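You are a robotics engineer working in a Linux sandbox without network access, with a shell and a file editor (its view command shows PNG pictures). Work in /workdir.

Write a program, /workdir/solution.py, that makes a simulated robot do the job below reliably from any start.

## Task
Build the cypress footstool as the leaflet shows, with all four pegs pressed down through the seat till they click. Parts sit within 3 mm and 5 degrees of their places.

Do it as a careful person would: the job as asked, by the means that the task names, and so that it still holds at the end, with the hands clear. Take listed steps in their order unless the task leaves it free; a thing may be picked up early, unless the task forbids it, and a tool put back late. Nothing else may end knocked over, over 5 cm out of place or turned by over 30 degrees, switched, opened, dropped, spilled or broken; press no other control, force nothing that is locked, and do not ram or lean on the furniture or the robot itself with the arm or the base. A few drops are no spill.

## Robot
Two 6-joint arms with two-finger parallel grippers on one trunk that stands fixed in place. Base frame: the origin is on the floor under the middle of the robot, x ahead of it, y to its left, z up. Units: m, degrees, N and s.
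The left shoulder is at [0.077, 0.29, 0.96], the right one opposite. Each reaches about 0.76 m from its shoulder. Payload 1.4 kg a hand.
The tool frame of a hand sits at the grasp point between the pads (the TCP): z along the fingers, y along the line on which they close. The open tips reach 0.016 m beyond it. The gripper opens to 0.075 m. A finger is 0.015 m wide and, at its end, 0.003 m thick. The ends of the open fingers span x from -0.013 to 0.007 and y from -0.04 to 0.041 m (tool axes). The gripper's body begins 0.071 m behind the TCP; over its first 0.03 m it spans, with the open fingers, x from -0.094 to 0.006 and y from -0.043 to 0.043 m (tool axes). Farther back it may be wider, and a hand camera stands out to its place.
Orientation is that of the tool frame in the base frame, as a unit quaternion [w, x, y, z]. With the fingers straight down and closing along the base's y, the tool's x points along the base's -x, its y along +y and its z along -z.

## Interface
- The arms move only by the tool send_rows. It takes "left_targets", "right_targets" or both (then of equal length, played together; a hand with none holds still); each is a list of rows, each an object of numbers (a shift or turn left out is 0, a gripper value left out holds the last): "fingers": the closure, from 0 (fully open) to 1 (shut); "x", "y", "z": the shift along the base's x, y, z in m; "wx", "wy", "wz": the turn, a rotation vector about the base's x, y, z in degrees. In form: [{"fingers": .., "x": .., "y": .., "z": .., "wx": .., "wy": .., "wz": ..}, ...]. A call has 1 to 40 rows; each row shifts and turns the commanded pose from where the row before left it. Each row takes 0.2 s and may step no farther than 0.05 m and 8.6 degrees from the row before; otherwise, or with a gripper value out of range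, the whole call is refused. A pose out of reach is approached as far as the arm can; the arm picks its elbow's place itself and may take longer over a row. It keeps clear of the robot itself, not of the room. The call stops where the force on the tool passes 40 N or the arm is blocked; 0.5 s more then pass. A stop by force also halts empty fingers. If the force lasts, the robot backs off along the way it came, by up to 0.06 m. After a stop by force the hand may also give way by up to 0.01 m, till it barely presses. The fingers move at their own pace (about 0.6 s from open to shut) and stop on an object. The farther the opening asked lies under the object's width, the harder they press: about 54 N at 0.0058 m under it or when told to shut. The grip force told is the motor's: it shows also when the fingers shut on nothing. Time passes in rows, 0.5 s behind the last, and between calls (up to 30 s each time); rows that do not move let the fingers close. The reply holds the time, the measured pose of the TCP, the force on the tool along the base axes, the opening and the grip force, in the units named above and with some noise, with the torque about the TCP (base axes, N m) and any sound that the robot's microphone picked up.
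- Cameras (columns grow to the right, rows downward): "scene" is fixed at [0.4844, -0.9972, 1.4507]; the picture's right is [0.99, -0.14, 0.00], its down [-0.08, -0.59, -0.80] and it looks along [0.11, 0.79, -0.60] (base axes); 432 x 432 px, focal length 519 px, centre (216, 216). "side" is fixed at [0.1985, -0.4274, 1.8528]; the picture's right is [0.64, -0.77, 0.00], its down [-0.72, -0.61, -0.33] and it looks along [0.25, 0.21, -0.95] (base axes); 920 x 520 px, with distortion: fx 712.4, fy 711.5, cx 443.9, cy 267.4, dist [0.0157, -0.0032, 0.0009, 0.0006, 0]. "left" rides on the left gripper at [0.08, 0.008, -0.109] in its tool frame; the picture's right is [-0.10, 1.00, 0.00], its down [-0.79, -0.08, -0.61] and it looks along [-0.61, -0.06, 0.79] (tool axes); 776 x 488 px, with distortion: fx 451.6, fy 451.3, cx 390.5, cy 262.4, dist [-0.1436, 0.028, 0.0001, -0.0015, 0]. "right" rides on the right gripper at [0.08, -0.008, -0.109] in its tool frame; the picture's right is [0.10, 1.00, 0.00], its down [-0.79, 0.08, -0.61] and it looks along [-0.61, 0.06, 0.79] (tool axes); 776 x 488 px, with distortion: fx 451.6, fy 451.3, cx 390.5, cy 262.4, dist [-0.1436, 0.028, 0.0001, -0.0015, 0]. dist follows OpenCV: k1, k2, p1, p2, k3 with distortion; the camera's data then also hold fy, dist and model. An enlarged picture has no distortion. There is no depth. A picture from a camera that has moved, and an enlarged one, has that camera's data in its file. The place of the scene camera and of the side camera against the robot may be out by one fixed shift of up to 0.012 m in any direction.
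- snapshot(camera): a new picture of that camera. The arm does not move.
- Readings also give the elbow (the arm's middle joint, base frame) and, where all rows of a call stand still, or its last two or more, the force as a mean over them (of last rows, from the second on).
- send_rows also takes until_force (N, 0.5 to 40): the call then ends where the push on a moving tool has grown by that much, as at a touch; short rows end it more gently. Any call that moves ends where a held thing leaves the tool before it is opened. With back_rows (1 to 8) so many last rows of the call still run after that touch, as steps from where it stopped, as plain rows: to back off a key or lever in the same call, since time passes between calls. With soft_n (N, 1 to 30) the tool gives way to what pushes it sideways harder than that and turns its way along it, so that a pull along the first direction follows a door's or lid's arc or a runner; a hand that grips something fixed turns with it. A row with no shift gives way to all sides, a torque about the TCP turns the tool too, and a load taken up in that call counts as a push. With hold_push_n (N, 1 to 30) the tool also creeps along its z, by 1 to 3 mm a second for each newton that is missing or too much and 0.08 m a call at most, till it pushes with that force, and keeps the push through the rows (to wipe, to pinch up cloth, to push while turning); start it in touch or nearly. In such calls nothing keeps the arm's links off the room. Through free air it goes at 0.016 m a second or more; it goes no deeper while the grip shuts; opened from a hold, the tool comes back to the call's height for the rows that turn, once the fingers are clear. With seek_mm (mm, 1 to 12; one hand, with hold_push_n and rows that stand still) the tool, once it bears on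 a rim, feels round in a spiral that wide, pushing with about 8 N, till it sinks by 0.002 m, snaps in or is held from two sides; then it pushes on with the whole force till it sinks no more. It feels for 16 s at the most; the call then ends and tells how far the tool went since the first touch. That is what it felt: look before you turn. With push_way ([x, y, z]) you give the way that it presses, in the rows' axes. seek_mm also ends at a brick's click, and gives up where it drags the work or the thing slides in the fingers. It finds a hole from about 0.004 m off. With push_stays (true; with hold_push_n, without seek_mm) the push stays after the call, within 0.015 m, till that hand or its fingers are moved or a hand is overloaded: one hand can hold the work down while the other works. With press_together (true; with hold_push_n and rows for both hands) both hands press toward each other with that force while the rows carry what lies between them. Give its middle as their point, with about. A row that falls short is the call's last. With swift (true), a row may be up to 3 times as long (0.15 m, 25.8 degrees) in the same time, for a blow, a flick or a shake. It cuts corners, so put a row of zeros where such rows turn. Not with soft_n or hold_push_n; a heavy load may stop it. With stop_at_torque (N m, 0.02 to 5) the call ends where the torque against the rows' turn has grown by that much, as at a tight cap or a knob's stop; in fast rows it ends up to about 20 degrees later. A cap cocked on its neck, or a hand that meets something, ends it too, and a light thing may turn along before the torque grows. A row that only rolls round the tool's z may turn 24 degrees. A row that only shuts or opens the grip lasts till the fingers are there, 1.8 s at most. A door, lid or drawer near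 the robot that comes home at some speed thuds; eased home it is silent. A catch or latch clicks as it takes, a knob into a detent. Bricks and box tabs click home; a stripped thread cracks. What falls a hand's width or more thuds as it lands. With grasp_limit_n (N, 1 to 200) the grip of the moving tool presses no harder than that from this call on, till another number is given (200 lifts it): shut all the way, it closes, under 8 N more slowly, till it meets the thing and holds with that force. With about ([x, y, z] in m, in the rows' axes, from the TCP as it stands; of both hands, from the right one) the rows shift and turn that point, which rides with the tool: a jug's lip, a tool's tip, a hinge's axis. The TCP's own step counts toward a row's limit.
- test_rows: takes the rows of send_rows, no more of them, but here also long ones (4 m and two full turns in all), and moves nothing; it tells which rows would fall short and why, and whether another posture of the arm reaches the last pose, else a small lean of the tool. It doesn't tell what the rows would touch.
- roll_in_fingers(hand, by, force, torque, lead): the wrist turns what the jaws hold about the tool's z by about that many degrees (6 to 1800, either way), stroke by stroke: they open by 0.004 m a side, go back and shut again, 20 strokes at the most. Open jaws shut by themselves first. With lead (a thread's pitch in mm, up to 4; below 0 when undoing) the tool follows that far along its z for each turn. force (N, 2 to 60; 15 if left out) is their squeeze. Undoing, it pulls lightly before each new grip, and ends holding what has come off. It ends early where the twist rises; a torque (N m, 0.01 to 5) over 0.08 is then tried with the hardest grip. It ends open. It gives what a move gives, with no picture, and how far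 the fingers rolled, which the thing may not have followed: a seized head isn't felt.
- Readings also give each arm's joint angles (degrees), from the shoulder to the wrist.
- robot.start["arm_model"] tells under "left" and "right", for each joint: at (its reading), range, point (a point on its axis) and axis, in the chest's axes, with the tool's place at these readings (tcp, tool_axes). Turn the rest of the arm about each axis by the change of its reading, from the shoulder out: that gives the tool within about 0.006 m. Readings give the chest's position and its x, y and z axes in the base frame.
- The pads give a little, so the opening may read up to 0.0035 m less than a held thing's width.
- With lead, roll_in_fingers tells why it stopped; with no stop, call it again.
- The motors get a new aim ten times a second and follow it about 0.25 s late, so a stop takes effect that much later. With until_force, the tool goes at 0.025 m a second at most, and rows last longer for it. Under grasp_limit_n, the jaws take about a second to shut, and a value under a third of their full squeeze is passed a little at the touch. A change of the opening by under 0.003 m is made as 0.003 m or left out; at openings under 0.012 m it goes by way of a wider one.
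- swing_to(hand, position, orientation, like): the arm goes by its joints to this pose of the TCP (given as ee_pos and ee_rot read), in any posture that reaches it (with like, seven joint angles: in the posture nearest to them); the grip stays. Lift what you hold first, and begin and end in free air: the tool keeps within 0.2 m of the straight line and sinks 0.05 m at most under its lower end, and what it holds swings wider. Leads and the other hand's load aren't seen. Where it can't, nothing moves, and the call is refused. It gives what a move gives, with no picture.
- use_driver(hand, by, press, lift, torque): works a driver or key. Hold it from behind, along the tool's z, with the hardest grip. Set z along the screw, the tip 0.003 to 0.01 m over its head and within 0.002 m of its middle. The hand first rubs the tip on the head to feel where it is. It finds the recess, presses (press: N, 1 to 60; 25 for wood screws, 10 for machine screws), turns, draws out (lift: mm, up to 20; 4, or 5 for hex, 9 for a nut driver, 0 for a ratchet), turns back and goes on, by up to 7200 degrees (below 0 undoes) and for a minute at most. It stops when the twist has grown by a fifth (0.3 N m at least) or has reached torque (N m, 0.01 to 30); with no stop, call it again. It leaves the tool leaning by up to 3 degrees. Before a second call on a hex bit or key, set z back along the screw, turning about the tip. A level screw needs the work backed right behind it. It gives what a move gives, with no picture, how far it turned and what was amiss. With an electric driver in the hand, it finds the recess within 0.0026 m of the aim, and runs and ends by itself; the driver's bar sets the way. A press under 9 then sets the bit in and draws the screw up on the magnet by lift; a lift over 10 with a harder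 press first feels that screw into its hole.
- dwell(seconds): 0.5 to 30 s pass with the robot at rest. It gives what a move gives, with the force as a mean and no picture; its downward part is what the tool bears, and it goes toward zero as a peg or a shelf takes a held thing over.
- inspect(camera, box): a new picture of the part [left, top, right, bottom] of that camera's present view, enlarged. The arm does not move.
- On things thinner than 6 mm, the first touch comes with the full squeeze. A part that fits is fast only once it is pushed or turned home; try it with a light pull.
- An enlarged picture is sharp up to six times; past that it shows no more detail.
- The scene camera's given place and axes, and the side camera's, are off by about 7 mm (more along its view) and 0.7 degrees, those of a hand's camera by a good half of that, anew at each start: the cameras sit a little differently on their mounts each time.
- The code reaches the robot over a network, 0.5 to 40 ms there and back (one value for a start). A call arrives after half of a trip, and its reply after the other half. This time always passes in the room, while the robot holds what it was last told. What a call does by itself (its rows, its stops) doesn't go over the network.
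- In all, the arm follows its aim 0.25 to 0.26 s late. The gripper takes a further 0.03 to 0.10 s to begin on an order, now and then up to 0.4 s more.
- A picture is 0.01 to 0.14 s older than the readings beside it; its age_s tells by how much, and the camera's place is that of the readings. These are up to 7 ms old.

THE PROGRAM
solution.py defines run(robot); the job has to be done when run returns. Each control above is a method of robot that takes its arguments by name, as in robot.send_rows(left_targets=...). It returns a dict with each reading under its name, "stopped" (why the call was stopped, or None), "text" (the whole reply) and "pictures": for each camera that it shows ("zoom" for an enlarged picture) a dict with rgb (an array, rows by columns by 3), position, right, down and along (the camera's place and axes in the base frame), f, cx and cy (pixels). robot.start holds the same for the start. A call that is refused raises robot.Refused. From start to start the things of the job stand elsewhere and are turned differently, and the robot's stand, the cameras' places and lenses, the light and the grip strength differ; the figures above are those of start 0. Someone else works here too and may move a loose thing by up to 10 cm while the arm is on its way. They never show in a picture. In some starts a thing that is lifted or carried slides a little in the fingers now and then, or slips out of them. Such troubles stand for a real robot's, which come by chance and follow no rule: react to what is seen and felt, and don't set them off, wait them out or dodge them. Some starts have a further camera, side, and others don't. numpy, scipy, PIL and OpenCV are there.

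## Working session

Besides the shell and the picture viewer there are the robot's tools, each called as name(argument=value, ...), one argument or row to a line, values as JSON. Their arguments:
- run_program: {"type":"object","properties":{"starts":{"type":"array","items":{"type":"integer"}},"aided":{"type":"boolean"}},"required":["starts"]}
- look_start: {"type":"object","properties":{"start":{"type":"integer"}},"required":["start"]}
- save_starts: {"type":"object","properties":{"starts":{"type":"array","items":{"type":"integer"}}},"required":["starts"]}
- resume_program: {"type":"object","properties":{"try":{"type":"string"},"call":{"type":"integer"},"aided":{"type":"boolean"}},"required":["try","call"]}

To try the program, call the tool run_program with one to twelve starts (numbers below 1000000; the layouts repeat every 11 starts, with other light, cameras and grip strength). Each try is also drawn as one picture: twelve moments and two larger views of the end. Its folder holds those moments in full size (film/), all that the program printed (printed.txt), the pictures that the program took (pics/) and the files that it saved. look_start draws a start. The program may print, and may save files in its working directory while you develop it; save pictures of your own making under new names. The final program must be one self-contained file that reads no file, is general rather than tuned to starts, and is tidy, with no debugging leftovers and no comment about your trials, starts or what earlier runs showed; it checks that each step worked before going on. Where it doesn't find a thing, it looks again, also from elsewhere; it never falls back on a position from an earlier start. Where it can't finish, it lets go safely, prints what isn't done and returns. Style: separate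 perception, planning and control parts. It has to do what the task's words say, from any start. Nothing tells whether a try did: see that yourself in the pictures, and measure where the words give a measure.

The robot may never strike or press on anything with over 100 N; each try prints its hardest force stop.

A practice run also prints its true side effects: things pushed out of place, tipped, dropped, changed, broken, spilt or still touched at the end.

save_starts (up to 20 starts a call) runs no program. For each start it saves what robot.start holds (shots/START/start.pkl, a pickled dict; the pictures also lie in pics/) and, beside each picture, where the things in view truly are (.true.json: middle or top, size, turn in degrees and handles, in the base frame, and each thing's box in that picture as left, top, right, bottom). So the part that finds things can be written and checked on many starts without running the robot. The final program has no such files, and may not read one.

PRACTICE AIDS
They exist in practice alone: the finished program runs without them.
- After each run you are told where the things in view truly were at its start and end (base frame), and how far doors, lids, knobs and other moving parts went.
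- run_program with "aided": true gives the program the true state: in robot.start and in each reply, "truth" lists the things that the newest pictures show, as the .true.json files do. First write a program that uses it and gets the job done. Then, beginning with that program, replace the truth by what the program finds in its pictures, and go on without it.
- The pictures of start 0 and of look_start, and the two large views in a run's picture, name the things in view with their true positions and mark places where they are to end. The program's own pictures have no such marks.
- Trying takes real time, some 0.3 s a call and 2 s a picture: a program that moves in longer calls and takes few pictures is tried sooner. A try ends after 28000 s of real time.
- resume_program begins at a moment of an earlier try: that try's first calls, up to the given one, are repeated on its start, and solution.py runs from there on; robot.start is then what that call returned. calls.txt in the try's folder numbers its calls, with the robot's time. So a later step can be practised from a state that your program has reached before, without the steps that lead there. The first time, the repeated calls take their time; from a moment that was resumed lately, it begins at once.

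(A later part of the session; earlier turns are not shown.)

```bash
cd /workdir; cat > dev/kin.py <<'EOF'
import numpy as np, math
from scipy.spatial.transform import Rotation as Rot
np.set_printoptions(precision=4,suppress=True,linewidth=180)
def rx(a): c,s=math.cos(a),math.sin(a); return np.array([[1,0,0],[0,c,-s],[0,s,c]])
def ry(a): c,s=math.cos(a),math.sin(a); return np.array([[c,0,s],[0,1,0],[-s,0,c]])
def rz(a): c,s=math.cos(a),math.sin(a); return np.array([[c,-s,0],[s,c,0],[0,0,1]])
def pose(R=np.eye(3),p=(0,0,0)):
    T=np.eye(4);T[:3,:3]=R;T[:3,3]=p;return T
LO=np.array([-148,-88,2,-88,2,-118.]);HI=np.array([173,118,175,88,178,118.])
R0=np.array([[0,0,1],[0,1,0],[-1,0,0.]])
def fk(hand,q):
    s=1 if hand=='left' else -1
    a=np.radians([-s*q[0],q[1],q[2]-90,q[3],s*(q[4]-90),-s*q[5]])
    T=pose(rz(a[0]),(0.06,s*0.3,0.96))@pose(ry(a[1]),(0.02,0,0))@pose(ry(a[2]),(0,0,0.264))@pose(ry(a[3]),(0.245,0,0.06))@pose(rz(a[4]),(0.074,0,0))@pose(rx(a[5]))@pose(R0,(0.1663,0,-0.044))
    return T
def ik(hand,T):
    s=1 if hand=='left' else -1
    R=T[:3,:3]; W=T[:3,3]-R@[0.044,0,0.1663]-[0.06,s*0.3,0.96]
    a0=math.atan2(W[1],W[0]); z=rz(-a0)@R[:,2]
    a4=math.asin(np.clip(z[1],-1,1)); phi=math.atan2(-z[2],z[0])
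    r=math.hypot(W[0],W[1])-0.02-0.074*math.cos(phi); h=W[2]+0.074*math.sin(phi)
    l1,l2=0.264,math.hypot(.245,.06); d=math.hypot(r,h)
    c=(d*d-l1*l1-l2*l2)/(2*l1*l2)
    if abs(c)>1: return None
    e=math.acos(c)
    a1=math.atan2(r,h)-math.atan2(l2*math.sin(e),l1+l2*math.cos(e))
    a2=e-math.atan2(.245,.06)
    a3=phi-a1-a2
    M=(rz(a0)@ry(phi)@rz(a4)).T@R@R0.T
    a5=math.atan2(M[2,1],M[1,1])
    a=np.degrees([a0,a1,a2,a3,a4,a5])
    return np.array([-s*a[0],a[1],a[2]+90,a[3],90+s*a[4],-s*a[5]])
def margin(q): return -99 if q is None else float(min((q-LO).min(),(HI-q).min()))
DOWN=np.diag([-1.,1,-1])
def tool(p,yaw,tilt=0):
    "yaw: heading of tool -x (camera looks that way); tilt>0: fingers lean along the heading (camera side goes down)"
    return pose(rz(math.radians(yaw))@ry(-math.radians(tilt))@DOWN,p)
if __name__=='__main__':
    import pickle
    for st in [0,16]:
        s=pickle.load(open(f'shots/{st}/start.pkl','rb'))
        for h in ['left','right']:
            q=np.delete(s[h+'_joint angles'],2);T=fk(h,q);print(T[:3,3],s[h+'_ee_pos'],Rot.from_matrix(T[:3,:3]).as_quat(scalar_first=True),s[h+'_ee_rot'],ik(h,T),q)
    for z in [0.76,0.86,0.89,0.95]:
        print('z',z)
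        for yaw in [0,45,90]:
            out=[]
            for tilt in [-55,-45,-30,-15,0,15,30,45]:
                rs=[r for r in np.arange(0.1,0.85,0.005) if (q:=ik('left',tool((0.06+r,0.3,z),yaw,tilt))) is not None and margin(q)>3 and q[2]>30]
                out.append(f'{tilt}:{min(rs):.2f}-{max(rs):.2f}' if rs else f'{tilt}:-')
            print('  yaw',yaw,' '.join(out))
EOF
python3 dev/kin.py
```

```text
[0.306  0.134  1.0183] [0.3058, 0.1344, 1.0184] [ 0.0007  0.0009  1.     -0.0024] [0.0, 0.0, 1.0, -0.002] [29.7 14.2 79.8 85.8 89.8 29.6] [29.7 14.2 79.8 85.8 89.8 29.6]
[ 0.2478 -0.4714  1.0168] [0.2478, -0.4714, 1.0165] [-0.0005  0.0009  1.     -0.0051] [-0.001, 0.001, 1.0, -0.005] [-36.2   3.7  92.4  83.6  90.5 -36.1] [-36.2   3.7  92.4  83.6  90.5 -36.1]
[0.2407 0.2924 0.808 ] [0.2407, 0.2926, 0.8083] [-0.0069  0.2803  0.9302  0.2369] [-0.007, 0.28, 0.93, 0.237] [ 27.8  11.6 143.1  31.8 116.7  -4.2] [ 27.8  11.6 143.1  31.8 116.7  -4.2]
[ 0.2612 -0.0782  1.0185] [0.2614, -0.0782, 1.0182] [-0.0004 -0.0017  1.      0.0031] [-0.001, -0.002, 1.0, 0.003] [42.  13.4 80.8 85.6 89.7 41.8] [42.  13.4 80.8 85.6 89.7 41.8]
z 0.76
  yaw 0 -55:0.10-0.22 -45:0.10-0.27 -30:0.10-0.35 -15:0.10-0.43 0:0.10-0.49 15:0.13-0.55 30:0.20-0.61 45:0.26-0.67
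  yaw 45 -55:0.10-0.27 -45:0.10-0.32 -30:0.10-0.39 -15:0.10-0.45 0:0.10-0.50 15:0.13-0.54 30:0.16-0.59 45:0.19-0.63
  yaw 90 -55:0.10-0.47 -45:0.10-0.49 -30:0.10-0.51 -15:0.10-0.52 0:0.11-0.53 15:0.11-0.53 30:0.12-0.52 45:0.27-0.51
z 0.86
  yaw 0 -55:0.10-0.16 -45:0.10-0.21 -30:0.10-0.29 -15:0.10-0.38 0:0.10-0.47 15:0.10-0.53 30:0.10-0.60 45:0.14-0.66
  yaw 45 -55:0.10-0.21 -45:0.10-0.26 -30:0.10-0.34 -15:0.10-0.42 0:0.10-0.48 15:0.10-0.52 30:0.10-0.57 45:0.10-0.62
  yaw 90 -55:0.10-0.44 -45:0.10-0.47 -30:0.10-0.50 -15:0.10-0.51 0:0.10-0.51 15:0.10-0.51 30:0.12-0.50 45:0.27-0.48
z 0.89
  yaw 0 -55:0.10-0.13 -45:0.10-0.17 -30:0.10-0.26 -15:0.10-0.36 0:0.10-0.45 15:0.10-0.52 30:0.10-0.59 45:0.13-0.65
  yaw 45 -55:0.10-0.17 -45:0.10-0.22 -30:0.10-0.31 -15:0.10-0.40 0:0.10-0.47 15:0.10-0.51 30:0.10-0.56 45:0.10-0.61
  yaw 90 -55:0.10-0.42 -45:0.10-0.46 -30:0.10-0.48 -15:0.10-0.49 0:0.10-0.50 15:0.10-0.49 30:0.12-0.49 45:0.27-0.46
z 0.95
  yaw 0 -55:- -45:- -30:- -15:0.10-0.28 0:0.10-0.41 15:0.10-0.49 30:0.10-0.56 45:0.10-0.63
  yaw 45 -55:- -45:- -30:0.10-0.19 -15:0.10-0.33 0:0.10-0.42 15:0.10-0.49 30:0.10-0.54 45:0.12-0.59
  yaw 90 -55:0.13-0.33 -45:0.10-0.40 -30:0.10-0.43 -15:0.10-0.45 0:0.10-0.45 15:0.10-0.44 30:0.14-0.43 45:0.27-0.38
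```

```bash
cd /workdir; cat > solution.py <<'EOF'
import sys,time,pickle; sys.path.insert(0,'/workdir/dev')
from kin import *
def T_of(r,h): return pose(Rot.from_quat(r[h+'_ee_rot'],scalar_first=True).as_matrix(),r[h+'_ee_pos'])
def run(robot):
    log=[]
    def send(tag,**k):
        t=time.time(); r=robot.send_rows(**k)
        print(tag,'dt %.2f'%(time.time()-t),list(r.get('pictures',{})),r['stopped'],r.get('clock'))
        for h in ['left','right']:
            if h+'_targets' in k: print('    ',h,r[h+'_ee_pos'],r[h+'_joint angles'],r[h+'_contact_force'],r[h+'_torque'],r[h+'_width'])
        return r
    r=send('down',right_targets=[dict(x=0.02,y=0.04,z=-0.01)]*5)
    print(r['text'])
    r=send('still',right_targets=[dict(x=0)]*5)
    for i in range(8): r=send('x+1',right_targets=[dict(x=0.001)])
    for i in range(10): r=send('x-1',right_targets=[dict(x=-0.001)])
    for i in range(6): r=send('y+1',right_targets=[dict(y=0.001)])
    for i in range(8): r=send('y-1',right_targets=[dict(y=-0.001)])
    for i in range(6): r=send('z+1',right_targets=[dict(z=0.001)])
    for i in range(8): r=send('z-1',right_targets=[dict(z=-0.001)])
    t=time.time(); r=robot.dwell(seconds=3); print(time.time()-t, r['text'])
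    t=time.time(); r=robot.snapshot(camera='right'); print(time.time()-t, r['text'], list(r))
    t=time.time(); r=robot.test_rows(right_targets=[dict(x=0.3)]); print(time.time()-t, r['text'], list(r))
EOF
```

```text
(no output)
```

run_program(
  starts=[0],
)

```text
start 0: the program ran to its end; ended at 41 s after 51 calls; force stops 0; side effects: none; picture: runs/003_start0/film.png
truly, at the start (base frame, m): footstool leg middle [0.507, -0.158, 0.806], turned -99.0 degrees; footstool leg middle [0.439, -0.446, 0.806], turned -51.0 degrees; footstool rail middle [0.505, -0.261, 0.762], turned -29.0 degrees; footstool seat middle [0.512, 0.029, 0.751], turned 97.0 degrees; cherry peg middle [0.489, 0.239, 0.746], turned -110.0 degrees; cherry peg middle [0.348, -0.292, 0.746], turned 176.0 degrees; cherry peg middle [0.38, 0.189, 0.746], turned -16.0 degrees; cherry peg middle [0.313, -0.385, 0.746], turned -15.0 degrees
truly, at the end (base frame, m): footstool leg middle [0.507, -0.158, 0.806], turned -99.0 degrees; footstool leg middle [0.439, -0.446, 0.806], turned -51.0 degrees; footstool rail middle [0.505, -0.261, 0.762], turned -29.0 degrees; footstool seat middle [0.512, 0.029, 0.751], turned 97.0 degrees; cherry peg middle [0.489, 0.239, 0.746], turned -110.0 degrees; cherry peg middle [0.348, -0.292, 0.746], turned 176.0 degrees; cherry peg middle [0.38, 0.189, 0.746], turned -16.0 degrees; cherry peg middle [0.313, -0.385, 0.746], turned -15.0 degrees
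458, -0.2724, 0.971] [4.8, 13.0, 0.0, 92.1, 75.0, 90.1, 5.1] [-0.4, -0.2, -1.0] [0.05, -0.01, -0.02] 0.075
z+1 dt 0.87 [] None 31.6
     right [0.3457, -0.2716, 0.9712] [4.9, 13.0, 0.0, 92.0, 75.1, 90.1, 5.1] [0.2, -0.7, 0.1] [0.02, 0.0, 0.01] 0.075
z-1 dt 1.44 [] None 32.3
     right [0.3464, -0.2717, 0.9712] [4.9, 13.1, 0.0, 91.9, 75.1, 90.2, 5.1] [-0.6, -0.5, -0.9] [0.04, 0.0, -0.03] 0.075
z-1 dt 0.84 [] None 33.0
     right [0.3461, -0.2722, 0.9704] [4.9, 13.1, 0.0, 92.2, 74.9, 90.2, 5.1] [0.1, 0.0, -0.2] [0.02, 0.02, 0.0] 0.075
z-1 dt 0.85 [] None 33.8
     right [0.3458, -0.2721, 0.9691] [4.9, 13.1, 0.0, 92.5, 74.6, 90.2, 5.1] [1.0, 0.4, 0.4] [0.01, 0.01, 0.02] 0.075
z-1 dt 0.77 [] None 34.5
     right [0.3456, -0.2727, 0.9681] [4.8, 13.0, 0.0, 92.8, 74.4, 90.2, 5.0] [0.9, 0.4, 0.2] [0.0, -0.01, -0.06] 0.075
z-1 dt 0.85 [] None 35.3
     right [0.3455, -0.2727, 0.968] [4.8, 13.0, 0.0, 92.8, 74.4, 90.2, 5.0] [1.2, 0.0, 0.4] [0.01, 0.04, 0.0] 0.075
z-1 dt 0.79 [] None 36.0
     right [0.3451, -0.2719, 0.9667] [4.9, 13.1, 0.0, 93.1, 74.2, 90.2, 5.1] [-0.6, 0.0, 0.2] [0.02, -0.04, -0.03] 0.075
z-1 dt 0.79 [] None 36.8
     right [0.3455, -0.2717, 0.9663] [4.9, 13.0, 0.0, 93.2, 74.0, 90.2, 5.1] [1.1, 0.5, 0.8] [0.03, 0.02, 0.01] 0.075
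z-1 dt 1.28 [] None 37.5
     right [0.3453, -0.2718, 0.9649] [5.0, 13.1, 0.0, 93.5, 73.7, 90.2, 5.1] [-1.9, 1.0, -0.3] [0.04, -0.01, -0.05] 0.075
3.002922296524048 clock: 41.0
left_ee_pos: [0.3058, 0.1344, 1.0184]
left_ee_rot: [0.0, 0.0, 1.0, -0.002]
left_contact_force: [0.6, 0.4, -0.3]
left_mean force: [-0.12, 0.01, -0.02]
left_torque: [-0.01, 0.03, 0.05]
left_width: 0.075
left_finger_force: 0.0
left_joint angles: [29.7, 14.2, 0.0, 79.8, 85.8, 89.8, 29.6]
left_elbow: [0.1341, 0.2579, 1.216]
right_ee_pos: [0.3453, -0.2718, 0.965]
right_ee_rot: [-0.002, 0.001, 1.0, -0.002]
right_contact_force: [-0.9, 0.6, 0.8]
right_mean force: [-0.4, -0.05, -0.24]
right_torque: [0.0, 0.02, 0.01]
right_width: 0.075
right_finger_force: 0.1
right_joint angles: [5.0, 13.1, 0.0, 93.4, 73.8, 90.2, 5.1]
right_elbow: [0.139, -0.2929, 1.217]
chest position: [0.0, -0.0, 0.9599]
chest axes: [[1.0, 0.0, 0.0], [0.0, 1.0, 0.0], [0.0, 0.0, 1.0]]
2.05385160446167 taken ['stopped', 'text', 'taken', 'pictures']
0.315288782119751 right hand would fall short: row 1 (row 1: joint 4 at its end (1 is at the shoulder); short by 0.181 m and 0.0 degrees; no clear posture reaches the last pose from here) ['stopped', 'text', 'right hand would fall short', 'pictures']
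```

```bash
cd /workdir; d=$(ls -d runs/* | tail -1); cat $d/printed.txt; ls $d/pics | wc -l
```

```text
down dt 2.17 [] None 1.6
     right [0.348, -0.2718, 0.9671] [4.9, 13.4, 0.0, 92.5, 74.2, 90.1, 5.0] [-1.5, -0.2, 0.4] [0.03, 0.01, -0.02] 0.075
clock: 1.6
left_ee_pos: [0.3059, 0.1345, 1.0184]
left_ee_rot: [0.0, 0.0, 1.0, -0.002]
left_contact_force: [0.3, -0.1, 0.3]
left_torque: [0.0, 0.0, 0.0]
left_width: 0.075
left_finger_force: 0.0
left_joint angles: [29.6, 14.2, 0.0, 79.8, 85.8, 89.8, 29.6]
left_elbow: [0.1341, 0.2579, 1.216]
right_ee_pos: [0.348, -0.2718, 0.9671]
right_ee_rot: [-0.001, 0.001, 1.0, -0.001]
right_contact_force: [-1.5, -0.2, 0.4]
right_torque: [0.03, 0.01, -0.02]
right_width: 0.075
right_finger_force: 0.1
right_joint angles: [4.9, 13.4, 0.0, 92.5, 74.2, 90.1, 5.0]
right_elbow: [0.1409, -0.2931, 1.2168]
right joints allow a turn about the tool's z of: [120.0, -130.0]
chest position: [0.0, -0.0, 0.9599]
chest axes: [[1.0, 0.0, 0.0], [0.0, 1.0, 0.0], [0.0, 0.0, 1.0]]
still dt 1.45 [] None 3.2
     right [0.3482, -0.2715, 0.9671] [4.9, 13.4, 0.0, 92.4, 74.2, 90.1, 5.0] [-0.2, -0.6, 0.5] [0.03, -0.01, 0.0] 0.075
x+1 dt 0.89 [] None 3.9
     right [0.3485, -0.2714, 0.9673] [5.0, 13.6, 0.0, 92.2, 74.2, 90.1, 5.0] [-0.1, -0.8, -0.5] [0.05, 0.01, 0.01] 0.075
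x+1 dt 0.86 [] None 4.7
     right [0.3492, -0.2712, 0.9672] [5.0, 13.7, 0.0, 92.0, 74.3, 90.1, 5.0] [-1.4, -0.2, 0.3] [0.03, 0.02, -0.01] 0.075
x+1 dt 0.87 [] None 5.4
     right [0.3499, -0.271, 0.9662] [5.0, 14.0, 0.0, 92.0, 74.2, 90.1, 5.0] [-2.4, -1.0, -0.2] [0.0, 0.02, 0.02] 0.075
x+1 dt 1.36 [] None 6.2
     right [0.3504, -0.2709, 0.9663] [5.0, 14.1, 0.0, 91.8, 74.2, 90.1, 5.0] [-1.5, -0.1, -1.2] [-0.03, 0.0, 0.05] 0.075
x+1 dt 0.88 [] None 6.9
     right [0.3526, -0.2706, 0.9665] [5.0, 14.4, 0.0, 91.3, 74.3, 90.1, 5.0] [-1.0, -0.4, -0.9] [0.01, 0.02, 0.02] 0.075
x+1 dt 0.80 [] None 7.7
     right [0.3533, -0.2706, 0.9665] [5.0, 14.6, 0.0, 91.1, 74.3, 90.1, 5.0] [-0.8, 0.1, -0.5] [0.0, -0.01, 0.01] 0.075
x+1 dt 0.87 [] None 8.4
     right [0.3545, -0.2707, 0.9665] [5.0, 14.9, 0.0, 90.7, 74.4, 90.1, 5.0] [0.2, 0.2, -0.9] [0.01, 0.01, 0.0] 0.075
x+1 dt 0.87 [] None 9.2
     right [0.3557, -0.2708, 0.9666] [5.0, 15.2, 0.0, 90.4, 74.5, 90.1, 5.0] [-2.4, 0.4, -0.7] [0.04, 0.01, 0.04] 0.075
x-1 dt 0.94 [] None 9.9
     right [0.3545, -0.2709, 0.9653] [5.0, 15.0, 0.0, 90.8, 74.3, 90.1, 5.0] [1.5, 0.3, 0.1] [-0.01, 0.01, 0.02] 0.075
x-1 dt 0.91 [] None 10.7
     right [0.3528, -0.2711, 0.9659] [5.0, 14.7, 0.0, 91.2, 74.3, 90.1, 5.1] [1.1, 1.1, 0.0] [0.04, -0.01, -0.03] 0.075
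x-1 dt 1.34 [] None 11.4
     right [0.3524, -0.2709, 0.9657] [5.0, 14.6, 0.0, 91.3, 74.3, 90.1, 5.1] [0.5, 0.0, -0.7] [0.01, 0.0, -0.03] 0.075
x-1 dt 0.86 [] None 12.1
     right [0.3511, -0.2702, 0.9665] [5.1, 14.3, 0.0, 91.5, 74.3, 90.1, 5.2] [1.2, 0.2, 0.3] [0.03, -0.01, -0.02] 0.075
x-1 dt 0.89 [] None 12.9
     right [0.3511, -0.2702, 0.9665] [5.1, 14.3, 0.0, 91.5, 74.3, 90.1, 5.2] [0.5, -0.5, -0.2] [0.02, 0.03, -0.01] 0.075
x-1 dt 0.94 [] None 13.6
     right [0.3491, -0.2706, 0.9661] [5.1, 13.9, 0.0, 92.1, 74.3, 90.1, 5.2] [0.5, 0.0, -0.1] [0.04, 0.02, 0.02] 0.075
x-1 dt 0.86 [] None 14.4
     right [0.3488, -0.2702, 0.9666] [5.2, 13.8, 0.0, 92.1, 74.3, 90.1, 5.2] [1.9, -1.3, 0.1] [0.03, 0.01, 0.02] 0.075
x-1 dt 0.85 [] None 15.1
     right [0.3471, -0.27, 0.9663] [5.2, 13.5, 0.0, 92.6, 74.2, 90.1, 5.3] [1.0, -1.1, 0.7] [0.01, 0.03, 0.01] 0.075
x-1 dt 0.86 [] None 15.9
     right [0.3467, -0.27, 0.9662] [5.2, 13.4, 0.0, 92.7, 74.1, 90.1, 5.3] [0.4, -0.4, 0.4] [0.01, 0.05, 0.01] 0.075
x-1 dt 1.35 [] None 16.6
     right [0.3454, -0.2702, 0.9663] [5.2, 13.1, 0.0, 93.1, 74.1, 90.1, 5.3] [2.2, 0.6, -0.1] [0.01, 0.01, 0.01] 0.075
y+1 dt 0.84 [] None 17.4
     right [0.346, -0.2692, 0.9668] [5.4, 13.2, 0.0, 92.9, 74.2, 90.1, 5.4] [0.8, 0.4, 0.4] [0.02, 0.04, 0.02] 0.075
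y+1 dt 0.85 [] None 18.1
     right [0.346, -0.2683, 0.9669] [5.5, 13.2, 0.0, 92.9, 74.1, 90.1, 5.6] [-0.8, 0.1, -0.5] [0.01, 0.0, -0.01] 0.075
y+1 dt 0.89 [] None 18.9
     right [0.3454, -0.267, 0.9665] [5.8, 13.1, 0.0, 93.1, 74.0, 90.1, 5.8] [1.5, 0.8, 0.2] [0.0, -0.01, 0.02] 0.075
y+1 dt 0.90 [] None 19.6
     right [0.3452, -0.2661, 0.9663] [6.0, 13.1, 0.0, 93.1, 74.0, 90.1, 6.0] [1.3, -0.1, 0.8] [0.02, 0.02, -0.02] 0.075
y+1 dt 0.88 [] None 20.4
     right [0.3454, -0.2651, 0.9664] [6.1, 13.2, 0.0, 93.0, 74.1, 90.1, 6.1] [-1.3, -0.1, -0.7] [0.04, -0.01, 0.03] 0.075
y+1 dt 0.86 [] None 21.1
     right [0.3453, -0.265, 0.9664] [6.1, 13.1, 0.0, 93.0, 74.0, 90.1, 6.1] [0.9, 0.9, 0.0] [0.02, -0.02, 0.0] 0.075
y-1 dt 1.37 [] None 21.8
     right [0.3457, -0.265, 0.9666] [6.1, 13.2, 0.0, 92.9, 74.1, 90.1, 6.1] [-2.0, 0.0, 0.4] [0.02, 0.05, -0.01] 0.075
y-1 dt 0.84 [] None 22.6
     right [0.3455, -0.2661, 0.9663] [5.9, 13.1, 0.0, 93.0, 74.0, 90.1, 6.0] [1.6, 0.4, 0.2] [0.05, 0.04, -0.03] 0.075
y-1 dt 0.88 [] None 23.3
     right [0.3459, -0.2666, 0.9663] [5.8, 13.2, 0.0, 92.9, 74.0, 90.1, 6.0] [-1.2, -0.3, -0.3] [0.03, -0.02, -0.01] 0.075
y-1 dt 0.86 [] None 24.1
     right [0.3456, -0.268, 0.9663] [5.6, 13.1, 0.0, 93.1, 74.0, 90.1, 5.8] [1.4, 0.2, 0.4] [0.03, -0.02, -0.01] 0.075
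y-1 dt 0.98 [] None 24.8
     right [0.3458, -0.2684, 0.9663] [5.5, 13.1, 0.0, 93.0, 74.0, 90.1, 5.8] [-0.6, -0.2, -0.7] [0.03, 0.01, -0.02] 0.075
y-1 dt 0.84 [] None 25.6
     right [0.3458, -0.2697, 0.9665] [5.3, 13.1, 0.0, 93.0, 74.0, 90.1, 5.5] [0.0, 0.1, -0.2] [0.02, 0.01, -0.04] 0.075
y-1 dt 0.96 [] None 26.3
     right [0.3459, -0.2705, 0.9663] [5.1, 13.1, 0.0, 93.0, 74.0, 90.1, 5.4] [2.1, 1.1, 1.1] [0.02, 0.0, 0.02] 0.075
y-1 dt 1.29 [] None 27.1
     right [0.3462, -0.2722, 0.9671] [4.9, 13.1, 0.0, 92.9, 74.2, 90.1, 5.1] [-0.4, -0.2, -1.0] [-0.01, -0.02, -0.02] 0.075
z+1 dt 0.85 [] None 27.8
     right [0.3462, -0.2722, 0.9671] [4.9, 13.1, 0.0, 92.9, 74.2, 90.1, 5.2] [0.2, 0.5, 0.0] [0.03, -0.01, 0.02] 0.075
z+1 dt 0.82 [] None 28.6
     right [0.346, -0.2725, 0.9686] [4.8, 13.1, 0.0, 92.6, 74.5, 90.1, 5.1] [0.2, 0.5, -0.8] [0.04, 0.01, -0.02] 0.075
z+1 dt 0.91 [] None 29.3
     right [0.3461, -0.2725, 0.9686] [4.8, 13.1, 0.0, 92.6, 74.5, 90.1, 5.1] [-1.2, 1.7, -0.3] [0.06, 0.04, 0.0] 0.075
z+1 dt 0.93 [] None 30.1
     right [0.3461, -0.2721, 0.969] [4.9, 13.1, 0.0, 92.5, 74.6, 90.1, 5.1] [0.6, 0.0, -0.7] [-0.01, 0.01, 0.01] 0.075
z+1 dt 0.92 [] None 30.8
     right [0.3458, -0.2724, 0.971] [4.8, 13.0, 0.0, 92.1, 75.0, 90.1, 5.1] [-0.4, -0.2, -1.0] [0.05, -0.01, -0.02] 0.075
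z+1 dt 0.87 [] None 31.6
     right [0.3457, -0.2716, 0.9712] [4.9, 13.0, 0.0, 92.0, 75.1, 90.1, 5.1] [0.2, -0.7, 0.1] [0.02, 0.0, 0.01] 0.075
z-1 dt 1.44 [] None 32.3
     right [0.3464, -0.2717, 0.9712] [4.9, 13.1, 0.0, 91.9, 75.1, 90.2, 5.1] [-0.6, -0.5, -0.9] [0.04, 0.0, -0.03] 0.075
z-1 dt 0.84 [] None 33.0
     right [0.3461, -0.2722, 0.9704] [4.9, 13.1, 0.0, 92.2, 74.9, 90.2, 5.1] [0.1, 0.0, -0.2] [0.02, 0.02, 0.0] 0.075
z-1 dt 0.85 [] None 33.8
     right [0.3458, -0.2721, 0.9691] [4.9, 13.1, 0.0, 92.5, 74.6, 90.2, 5.1] [1.0, 0.4, 0.4] [0.01, 0.01, 0.02] 0.075
z-1 dt 0.77 [] None 34.5
     right [0.3456, -0.2727, 0.9681] [4.8, 13.0, 0.0, 92.8, 74.4, 90.2, 5.0] [0.9, 0.4, 0.2] [0.0, -0.01, -0.06] 0.075
z-1 dt 0.85 [] None 35.3
     right [0.3455, -0.2727, 0.968] [4.8, 13.0, 0.0, 92.8, 74.4, 90.2, 5.0] [1.2, 0.0, 0.4] [0.01, 0.04, 0.0] 0.075
z-1 dt 0.79 [] None 36.0
     right [0.3451, -0.2719, 0.9667] [4.9, 13.1, 0.0, 93.1, 74.2, 90.2, 5.1] [-0.6, 0.0, 0.2] [0.02, -0.04, -0.03] 0.075
z-1 dt 0.79 [] None 36.8
     right [0.3455, -0.2717, 0.9663] [4.9, 13.0, 0.0, 93.2, 74.0, 90.2, 5.1] [1.1, 0.5, 0.8] [0.03, 0.02, 0.01] 0.075
z-1 dt 1.28 [] None 37.5
     right [0.3453, -0.2718, 0.9649] [5.0, 13.1, 0.0, 93.5, 73.7, 90.2, 5.1] [-1.9, 1.0, -0.3] [0.04, -0.01, -0.05] 0.075
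3.002922296524048 clock: 41.0
left_ee_pos: [0.3058, 0.1344, 1.0184]
left_ee_rot: [0.0, 0.0, 1.0, -0.002]
left_contact_force: [0.6, 0.4, -0.3]
left_mean force: [-0.12, 0.01, -0.02]
left_torque: [-0.01, 0.03, 0.05]
left_width: 0.075
left_finger_force: 0.0
left_joint angles: [29.7, 14.2, 0.0, 79.8, 85.8, 89.8, 29.6]
left_elbow: [0.1341, 0.2579, 1.216]
right_ee_pos: [0.3453, -0.2718, 0.965]
right_ee_rot: [-0.002, 0.001, 1.0, -0.002]
right_contact_force: [-0.9, 0.6, 0.8]
right_mean force: [-0.4, -0.05, -0.24]
right_torque: [0.0, 0.02, 0.01]
right_width: 0.075
right_finger_force: 0.1
right_joint angles: [5.0, 13.1, 0.0, 93.4, 73.8, 90.2, 5.1]
right_elbow: [0.139, -0.2929, 1.217]
chest position: [0.0, -0.0, 0.9599]
chest axes: [[1.0, 0.0, 0.0], [0.0, 1.0, 0.0], [0.0, 0.0, 1.0]]
2.05385160446167 taken ['stopped', 'text', 'taken', 'pictures']
0.315288782119751 right hand would fall short: row 1 (row 1: joint 4 at its end (1 is at the shoulder); short by 0.181 m and 0.0 degrees; no clear posture reaches the last pose from here) ['stopped', 'text', 'right hand would fall short', 'pictures']
10
```

```bash
cd /workdir; cat > dev/ctl0.py <<'EOF'
from kin import *
import pickle,time
def T_of(r,h): return pose(Rot.from_quat(r[h+'_ee_rot'],scalar_first=True).as_matrix(),r[h+'_ee_pos'])
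def row(A,B):
    d=B[:3,3]-A[:3,3]; w=np.degrees(Rot.from_matrix(B[:3,:3]@A[:3,:3].T).as_rotvec())
    return dict(x=float(d[0]),y=float(d[1]),z=float(d[2]),wx=float(w[0]),wy=float(w[1]),wz=float(w[2]))
class C:
    def __init__(s,robot): s.robot=robot; s.r=robot.start; s.pics=[]
    def T(s,h): return T_of(s.r,h)
    def q(s,h): return np.delete(s.r[h+'_joint angles'],2)
    def send(s,h,rows,**k):
        for i in range(0,len(rows),40):
            s.r=s.robot.send_rows(**{h+'_targets':rows[i:i+40]},**k)
            if s.r['stopped']: print('stopped',s.r['stopped']); break
        return s.r
    def jmove(s,h,T,fingers=None):
        q0=s.q(h); q1=ik(h,T)
        if q1 is None or margin(q1)<0: print('unreach',h,q1); return False
        for n in range(1,200):
            Ts=[fk(h,q0+(q1-q0)*t) for t in np.linspace(0,1,n+1)]
            rows=[row(a,b) for a,b in zip(Ts,Ts[1:])]
            if all(np.linalg.norm([r['x'],r['y'],r['z']])<0.04 and np.linalg.norm([r['wx'],r['wy'],r['wz']])<8 for r in rows): break
        if fingers is not None: rows[0]['fingers']=fingers
        s.send(h,rows); return True
    def line(s,h,T,step=0.02,**k):
        r=row(s.T(h),T); n=int(max(np.linalg.norm([r['x'],r['y'],r['z']])/step,np.linalg.norm([r['wx'],r['wy'],r['wz']])/6))+1
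        return s.send(h,[{a:b/n for a,b in r.items()}]*n,**k)
    def snap(s,cam,tag,box=None):
        r=s.robot.snapshot(camera=cam) if box is None else s.robot.inspect(camera=cam,box=[int(b) for b in box])
        p=r['pictures'][cam if box is None else 'zoom']
        s.pics.append(dict(p,tag=tag,cam=cam,zoom=box is not None,read={k:v for k,v in s.r.items() if k not in('pictures','text','truth')},truth=r.get('truth')))
        return p
    def save(s): pickle.dump(s.pics,open('data.pkl','wb'))
def proj(p,X):
    d=np.array(X)-p['position']; z=d@p['along']; return np.array([p['cx']+p['f']*(d@p['right'])/z,p['cy']+p['f']*(d@p['down'])/z]),z
def box_at(p,X,rad):
    u,z=proj(p,X); r=p['f']*rad/z; H,W=p['rgb'].shape[:2]
    return [max(0,u[0]-r),max(0,u[1]-r),min(W,u[0]+r),min(H,u[1]+r)]
EOF
cat > solution.py <<'EOF'
import sys; sys.path.insert(0,'/workdir/dev')
from ctl0 import *
def run(robot):
    c=C(robot); S=robot.start['pictures']
    # gripper seen along its y and x
    P=np.array([0.40,-0.36,0.97]); v=P-S['scene']['position']; v/=np.linalg.norm(v)
    x=np.cross(v,[0,0,-1.]); x/=np.linalg.norm(x); R=np.array([x,v,np.cross(x,v)]).T
    if R[2,2]>0: R=R@np.diag([-1,1,-1])
    print(R,ik('right',pose(R,P)))
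    c.jmove('right',pose(R,P))
    c.snap('scene','gy',box_at(S['scene'],P-R[:,2]*0.07,0.13)); c.snap('scene','gy2',box_at(S['scene'],P-R[:,2]*0.03-R[:,0]*0.02,0.06))
    c.snap('right','open')
    c.send('right',[dict(fingers=1)]); c.snap('right','shut'); c.snap('scene','gy3',box_at(S['scene'],P-R[:,2]*0.07,0.13))
    R2=R@rz(math.radians(-90)); print(ik('right',pose(R2,P)))
    if not c.jmove('right',pose(R2,P)): R2=R@rz(math.radians(90)); c.jmove('right',pose(R2,P))
    c.snap('scene','gx',box_at(S['scene'],P-R[:,2]*0.07,0.13)); c.snap('scene','gx2',box_at(S['scene'],P-R[:,2]*0.03,0.06))
    c.send('right',[dict(fingers=0)]); c.snap('scene','gx3',box_at(S['scene'],P-R[:,2]*0.07,0.13));c.snap('scene','gx4',box_at(S['scene'],P-R[:,2]*0.03,0.06))
    # legs
    for i,(p,yaw,tilt) in enumerate([((0.42,-0.43,0.93),39,0),((0.42,-0.43,0.90),39,0),((0.439,-0.446,0.885),39,-15),((0.40,-0.36,0.92),0,0),((0.46,-0.30,0.92),0,10),((0.46,-0.30,0.92),60,0),((0.48,-0.165,0.90),-9,15),((0.45,-0.2,0.92),90,0)]):
        if c.jmove('right',tool(p,yaw,tilt)): c.snap('right',f'r{i}')
    c.jmove('right',tool((0.25,-0.5,1.0),-40,0))
    for i,(p,yaw,tilt) in enumerate([((0.42,0.05,0.92),-20,0),((0.45,0.05,0.82),0,0),((0.41,0.04,0.79),0,30),((0.45,0.05,0.90),-83,0),((0.40,0.2,0.85),-16,0),((0.38,0.189,0.77),-16,30)]):
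        if c.jmove('left',tool(p,yaw,tilt)):
            c.snap('left',f'l{i}')
            if i==2: c.snap('left','l2z',[0,150,260,320]); c.snap('left','l2z2',[520,150,776,320])
    for X,rad in [((0.439,-0.446,0.82),0.085),((0.507,-0.158,0.82),0.085),((0.505,-0.261,0.76),0.125),((0.512,0.029,0.76),0.14)]:
        for cam in ['side','scene']: c.snap(cam,'fix',box_at(S[cam],X,rad))
    c.save()
EOF
```

```text
(no output)
```

run_program(
  starts=[0],
)

```text
start 0: the program ran to its end; ended at 39 s after 52 calls; force stops 0; side effects: none; picture: runs/004_start0/film.png
truly, at the start (base frame, m): footstool leg middle [0.507, -0.158, 0.806], turned -99.0 degrees; footstool leg middle [0.439, -0.446, 0.806], turned -51.0 degrees; footstool rail middle [0.505, -0.261, 0.762], turned -29.0 degrees; footstool seat middle [0.512, 0.029, 0.751], turned 97.0 degrees; cherry peg middle [0.489, 0.239, 0.746], turned -110.0 degrees; cherry peg middle [0.348, -0.292, 0.746], turned 176.0 degrees; cherry peg middle [0.38, 0.189, 0.746], turned -16.0 degrees; cherry peg middle [0.313, -0.385, 0.746], turned -15.0 degrees
truly, at the end (base frame, m): footstool leg middle [0.507, -0.158, 0.806], turned -99.0 degrees; footstool leg middle [0.439, -0.446, 0.806], turned -51.0 degrees; footstool rail middle [0.505, -0.261, 0.762], turned -29.0 degrees; footstool seat middle [0.512, 0.029, 0.751], turned 97.0 degrees; cherry peg middle [0.489, 0.239, 0.746], turned -110.0 degrees; cherry peg middle [0.348, -0.292, 0.746], turned 176.0 degrees; cherry peg middle [0.38, 0.189, 0.746], turned -16.0 degrees; cherry peg middle [0.313, -0.385, 0.746], turned -15.0 degrees
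[[-0.9913 -0.1052  0.0786]
 [-0.1313  0.7939 -0.5937]
 [-0.     -0.5989 -0.8008]] [  6.8501  22.6544  87.1273  69.6986 126.7883  -0.8679]
[ 12.8748  15.7381 102.5932  65.6424 126.6064 -83.3554]
```

```bash
cd /workdir; cat > dev/mosaic.py <<'EOF'
import cv2,numpy as np,pickle,sys,glob
def mosaic(ims,cols,out,labels=None,scale=1.0):
    ims=[cv2.resize(i,None,fx=scale,fy=scale,interpolation=cv2.INTER_AREA if scale<1 else cv2.INTER_CUBIC) if scale!=1 else i for i in ims]
    h=max(i.shape[0] for i in ims); w=max(i.shape[1] for i in ims); rows=(len(ims)+cols-1)//cols
    o=np.zeros((rows*h,cols*w,3),np.uint8)
    for k,i in enumerate(ims):
        y,x=k//cols*h,k%cols*w; o[y:y+i.shape[0],x:x+i.shape[1]]=i
        if labels: cv2.putText(o,str(labels[k]),(x+4,y+16),0,0.55,(255,255,0),1,cv2.LINE_AA)
    cv2.imwrite(out,o[:,:,::-1])
EOF
python3 -c "
import sys; sys.path.insert(0,'dev')
from mosaic import *
d=sorted(glob.glob('runs/*'))[-1]
D=pickle.load(open(d+'/data.pkl','rb'))
print([p['tag'] for p in D])
g=[p for p in D if p['tag'][0]=='g']
mosaic([(255*(p['rgb']/255)**0.6).astype(np.uint8) for p in g],4,'view/m1.png',[p['tag'] for p in g])
g=[p for p in D if p['cam'] in('left','right')]
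mosaic([p['rgb'] for p in g],4,'view/m2.png',[p['tag'] for p in g],0.6)
"
```

```text
['gy', 'gy2', 'open', 'shut', 'gy3', 'gx', 'gx2', 'gx3', 'gx4', 'r0', 'r1', 'r2', 'r3', 'r4', 'r5', 'r6', 'r7', 'l0', 'l1', 'l2', 'l2z', 'l2z2', 'l3', 'l4', 'l5', 'fix', 'fix', 'fix', 'fix', 'fix', 'fix', 'fix', 'fix']
```

View /workdir/view/m1.png

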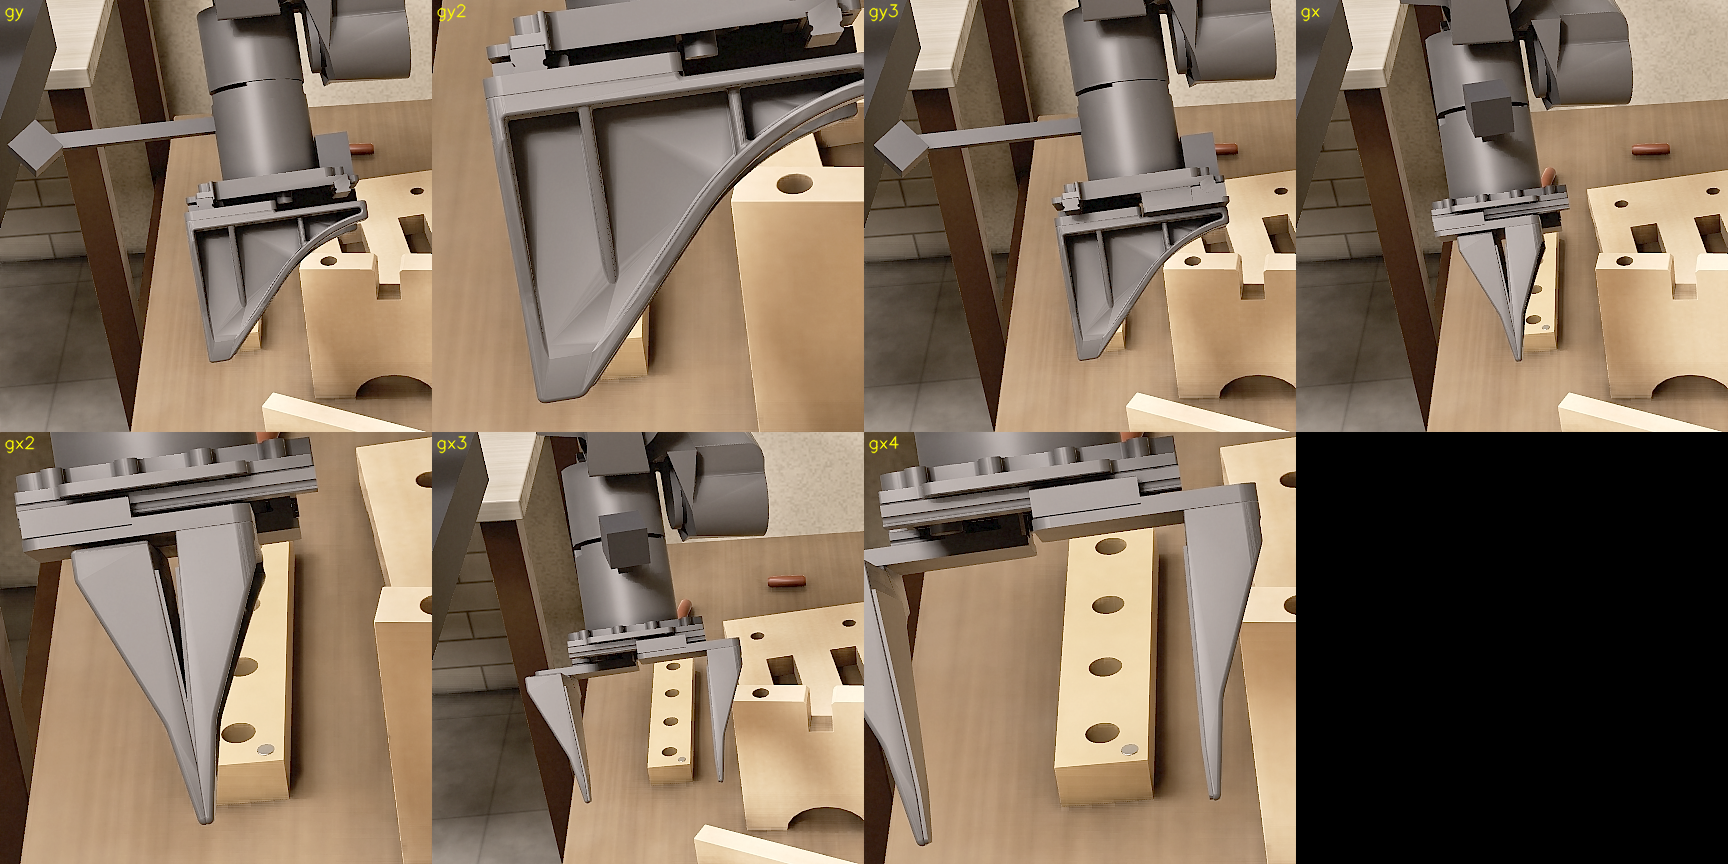

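View /workdir/view/m2.png

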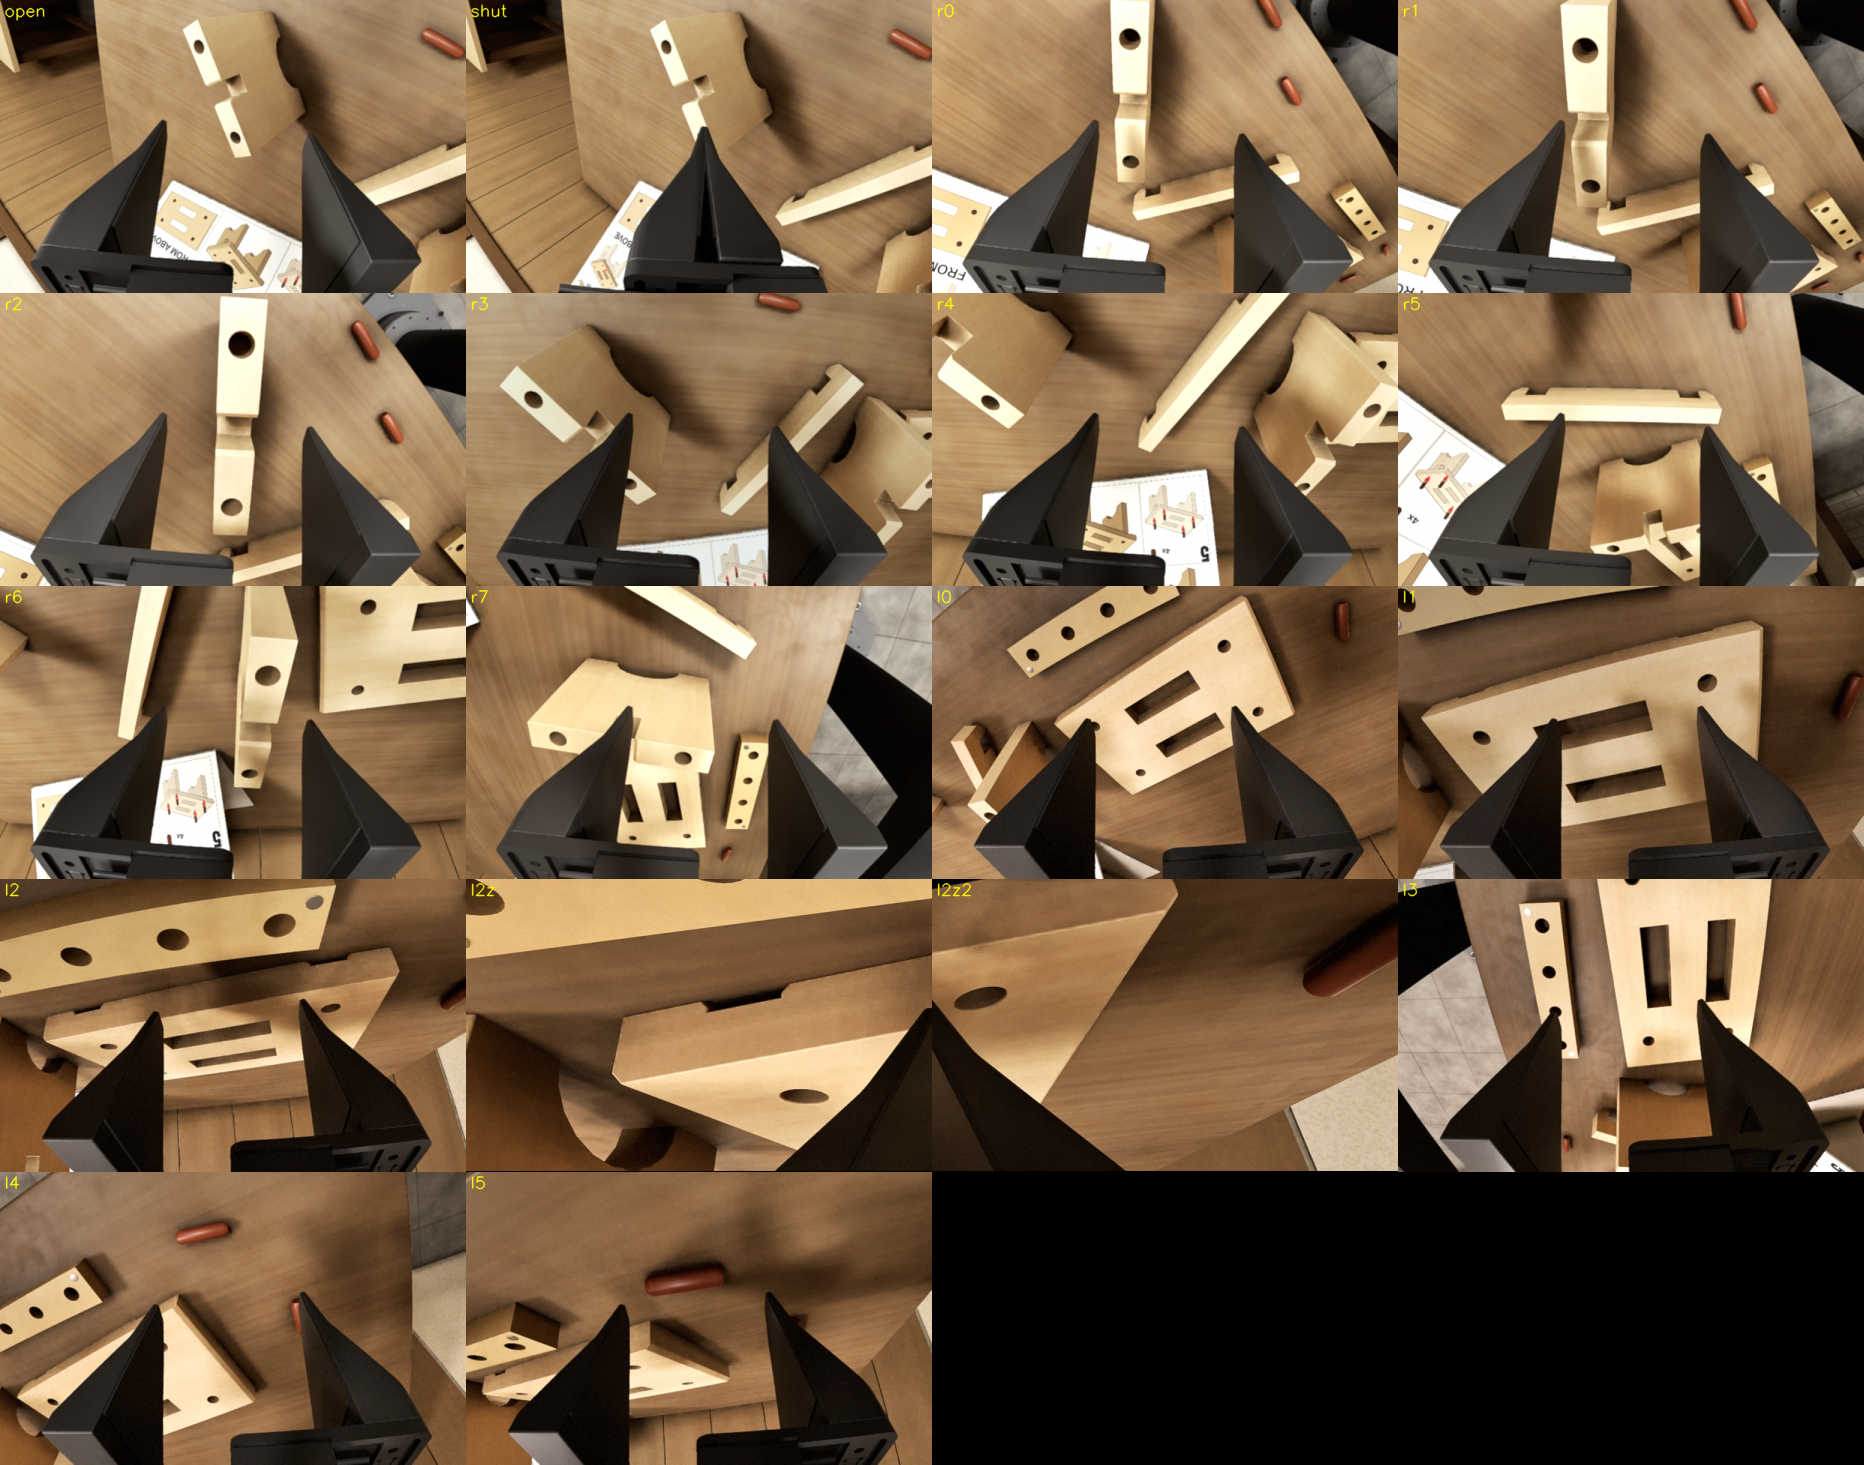

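```bash
cd /workdir; mkdir -p src; cat > src/a_base.py <<'EOF'
"""Builds the cypress footstool: two legs, the rail, the seat and four pegs."""

import math
from dataclasses import dataclass, field

import cv2
import numpy as np
from scipy.spatial.transform import Rotation

# ======================================================================================
# Geometry. Poses are 4 x 4 matrices in the base frame; lengths in m, angles in degrees.
# ======================================================================================

X, Y, Z = np.eye(3)


def turn(axis, degrees):
    """The rotation matrix about a unit axis."""
    return cv2.Rodrigues(np.asarray(axis, float) * math.radians(degrees))[0]


def pose(rotation=None, position=(0, 0, 0)):
    result = np.eye(4)
    if rotation is not None:
        result[:3, :3] = rotation
    result[:3, 3] = position
    return result


def shift(x=0.0, y=0.0, z=0.0):
    return pose(None, (x, y, z))


def upright(x, y, z, yaw):
    return pose(turn(Z, yaw), (x, y, z))


def inverse(frame):
    return pose(frame[:3, :3].T, -frame[:3, :3].T @ frame[:3, 3])


def carry(frame, points):
    """Takes points from a frame into its parent."""
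    return np.asarray(points, float) @ frame[:3, :3].T + frame[:3, 3]


def rotation_vector(rotation):
    """Axis times angle, in radians."""
    return Rotation.from_matrix(rotation[:3, :3]).as_rotvec()


def difference(start, end):
    """The shift (m) and turn (degrees) from one pose to another, along the base axes."""
    return end[:3, 3] - start[:3, 3], np.degrees(rotation_vector(end[:3, :3] @ start[:3, :3].T))


def distance(start, end):
    step, spin = difference(start, end)
    return norm(step), norm(spin)


def between(start, end, share):
    step, spin = difference(start, end)
    return pose(turn(spin, share) @ start[:3, :3], start[:3, 3] + share * step)


def norm(vector):
    return float(np.linalg.norm(vector))


def unit(vectors):
    vectors = np.asarray(vectors, float)
    return vectors / np.maximum(np.linalg.norm(vectors, axis=-1, keepdims=True), 1e-12)


def heading(vector):
    return math.degrees(math.atan2(vector[1], vector[0]))


def yaw_of(frame):
    return heading(frame[:3, 0])


def wrap(degrees, period=360.0):
    return (degrees + period / 2) % period - period / 2


def angle_between(first, second):
    return math.degrees(math.acos(np.clip(unit(first) @ unit(second), -1, 1)))


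def aligning(first, second):
    """The smallest rotation that takes one direction to another."""
    return turn(unit(np.cross(first, second)), angle_between(first, second))


def skew(vector):
    return np.cross(np.eye(3), vector)


EOF
cat > dev/meas.py <<'EOF'
import sys,pickle; sys.path.insert(0,'/workdir/dev'); sys.path.insert(0,'/workdir/src')
from a_base import *
from mosaic import *
D=pickle.load(open('runs/004_start0/data.pkl','rb'))
F=[p for p in D if p['tag']=='fix']
mosaic([cv2.resize(F[1]['rgb'],None,fx=2,fy=2,interpolation=cv2.INTER_CUBIC),cv2.resize(F[3]['rgb'],None,fx=2,fy=2,interpolation=cv2.INTER_CUBIC),cv2.resize(F[5]['rgb'],None,fx=2,fy=2,interpolation=cv2.INTER_CUBIC),F[4]['rgb']],2,'view/m1.png',scale=0.8)
EOF
python3 dev/meas.py
```

```text
(no output)
```

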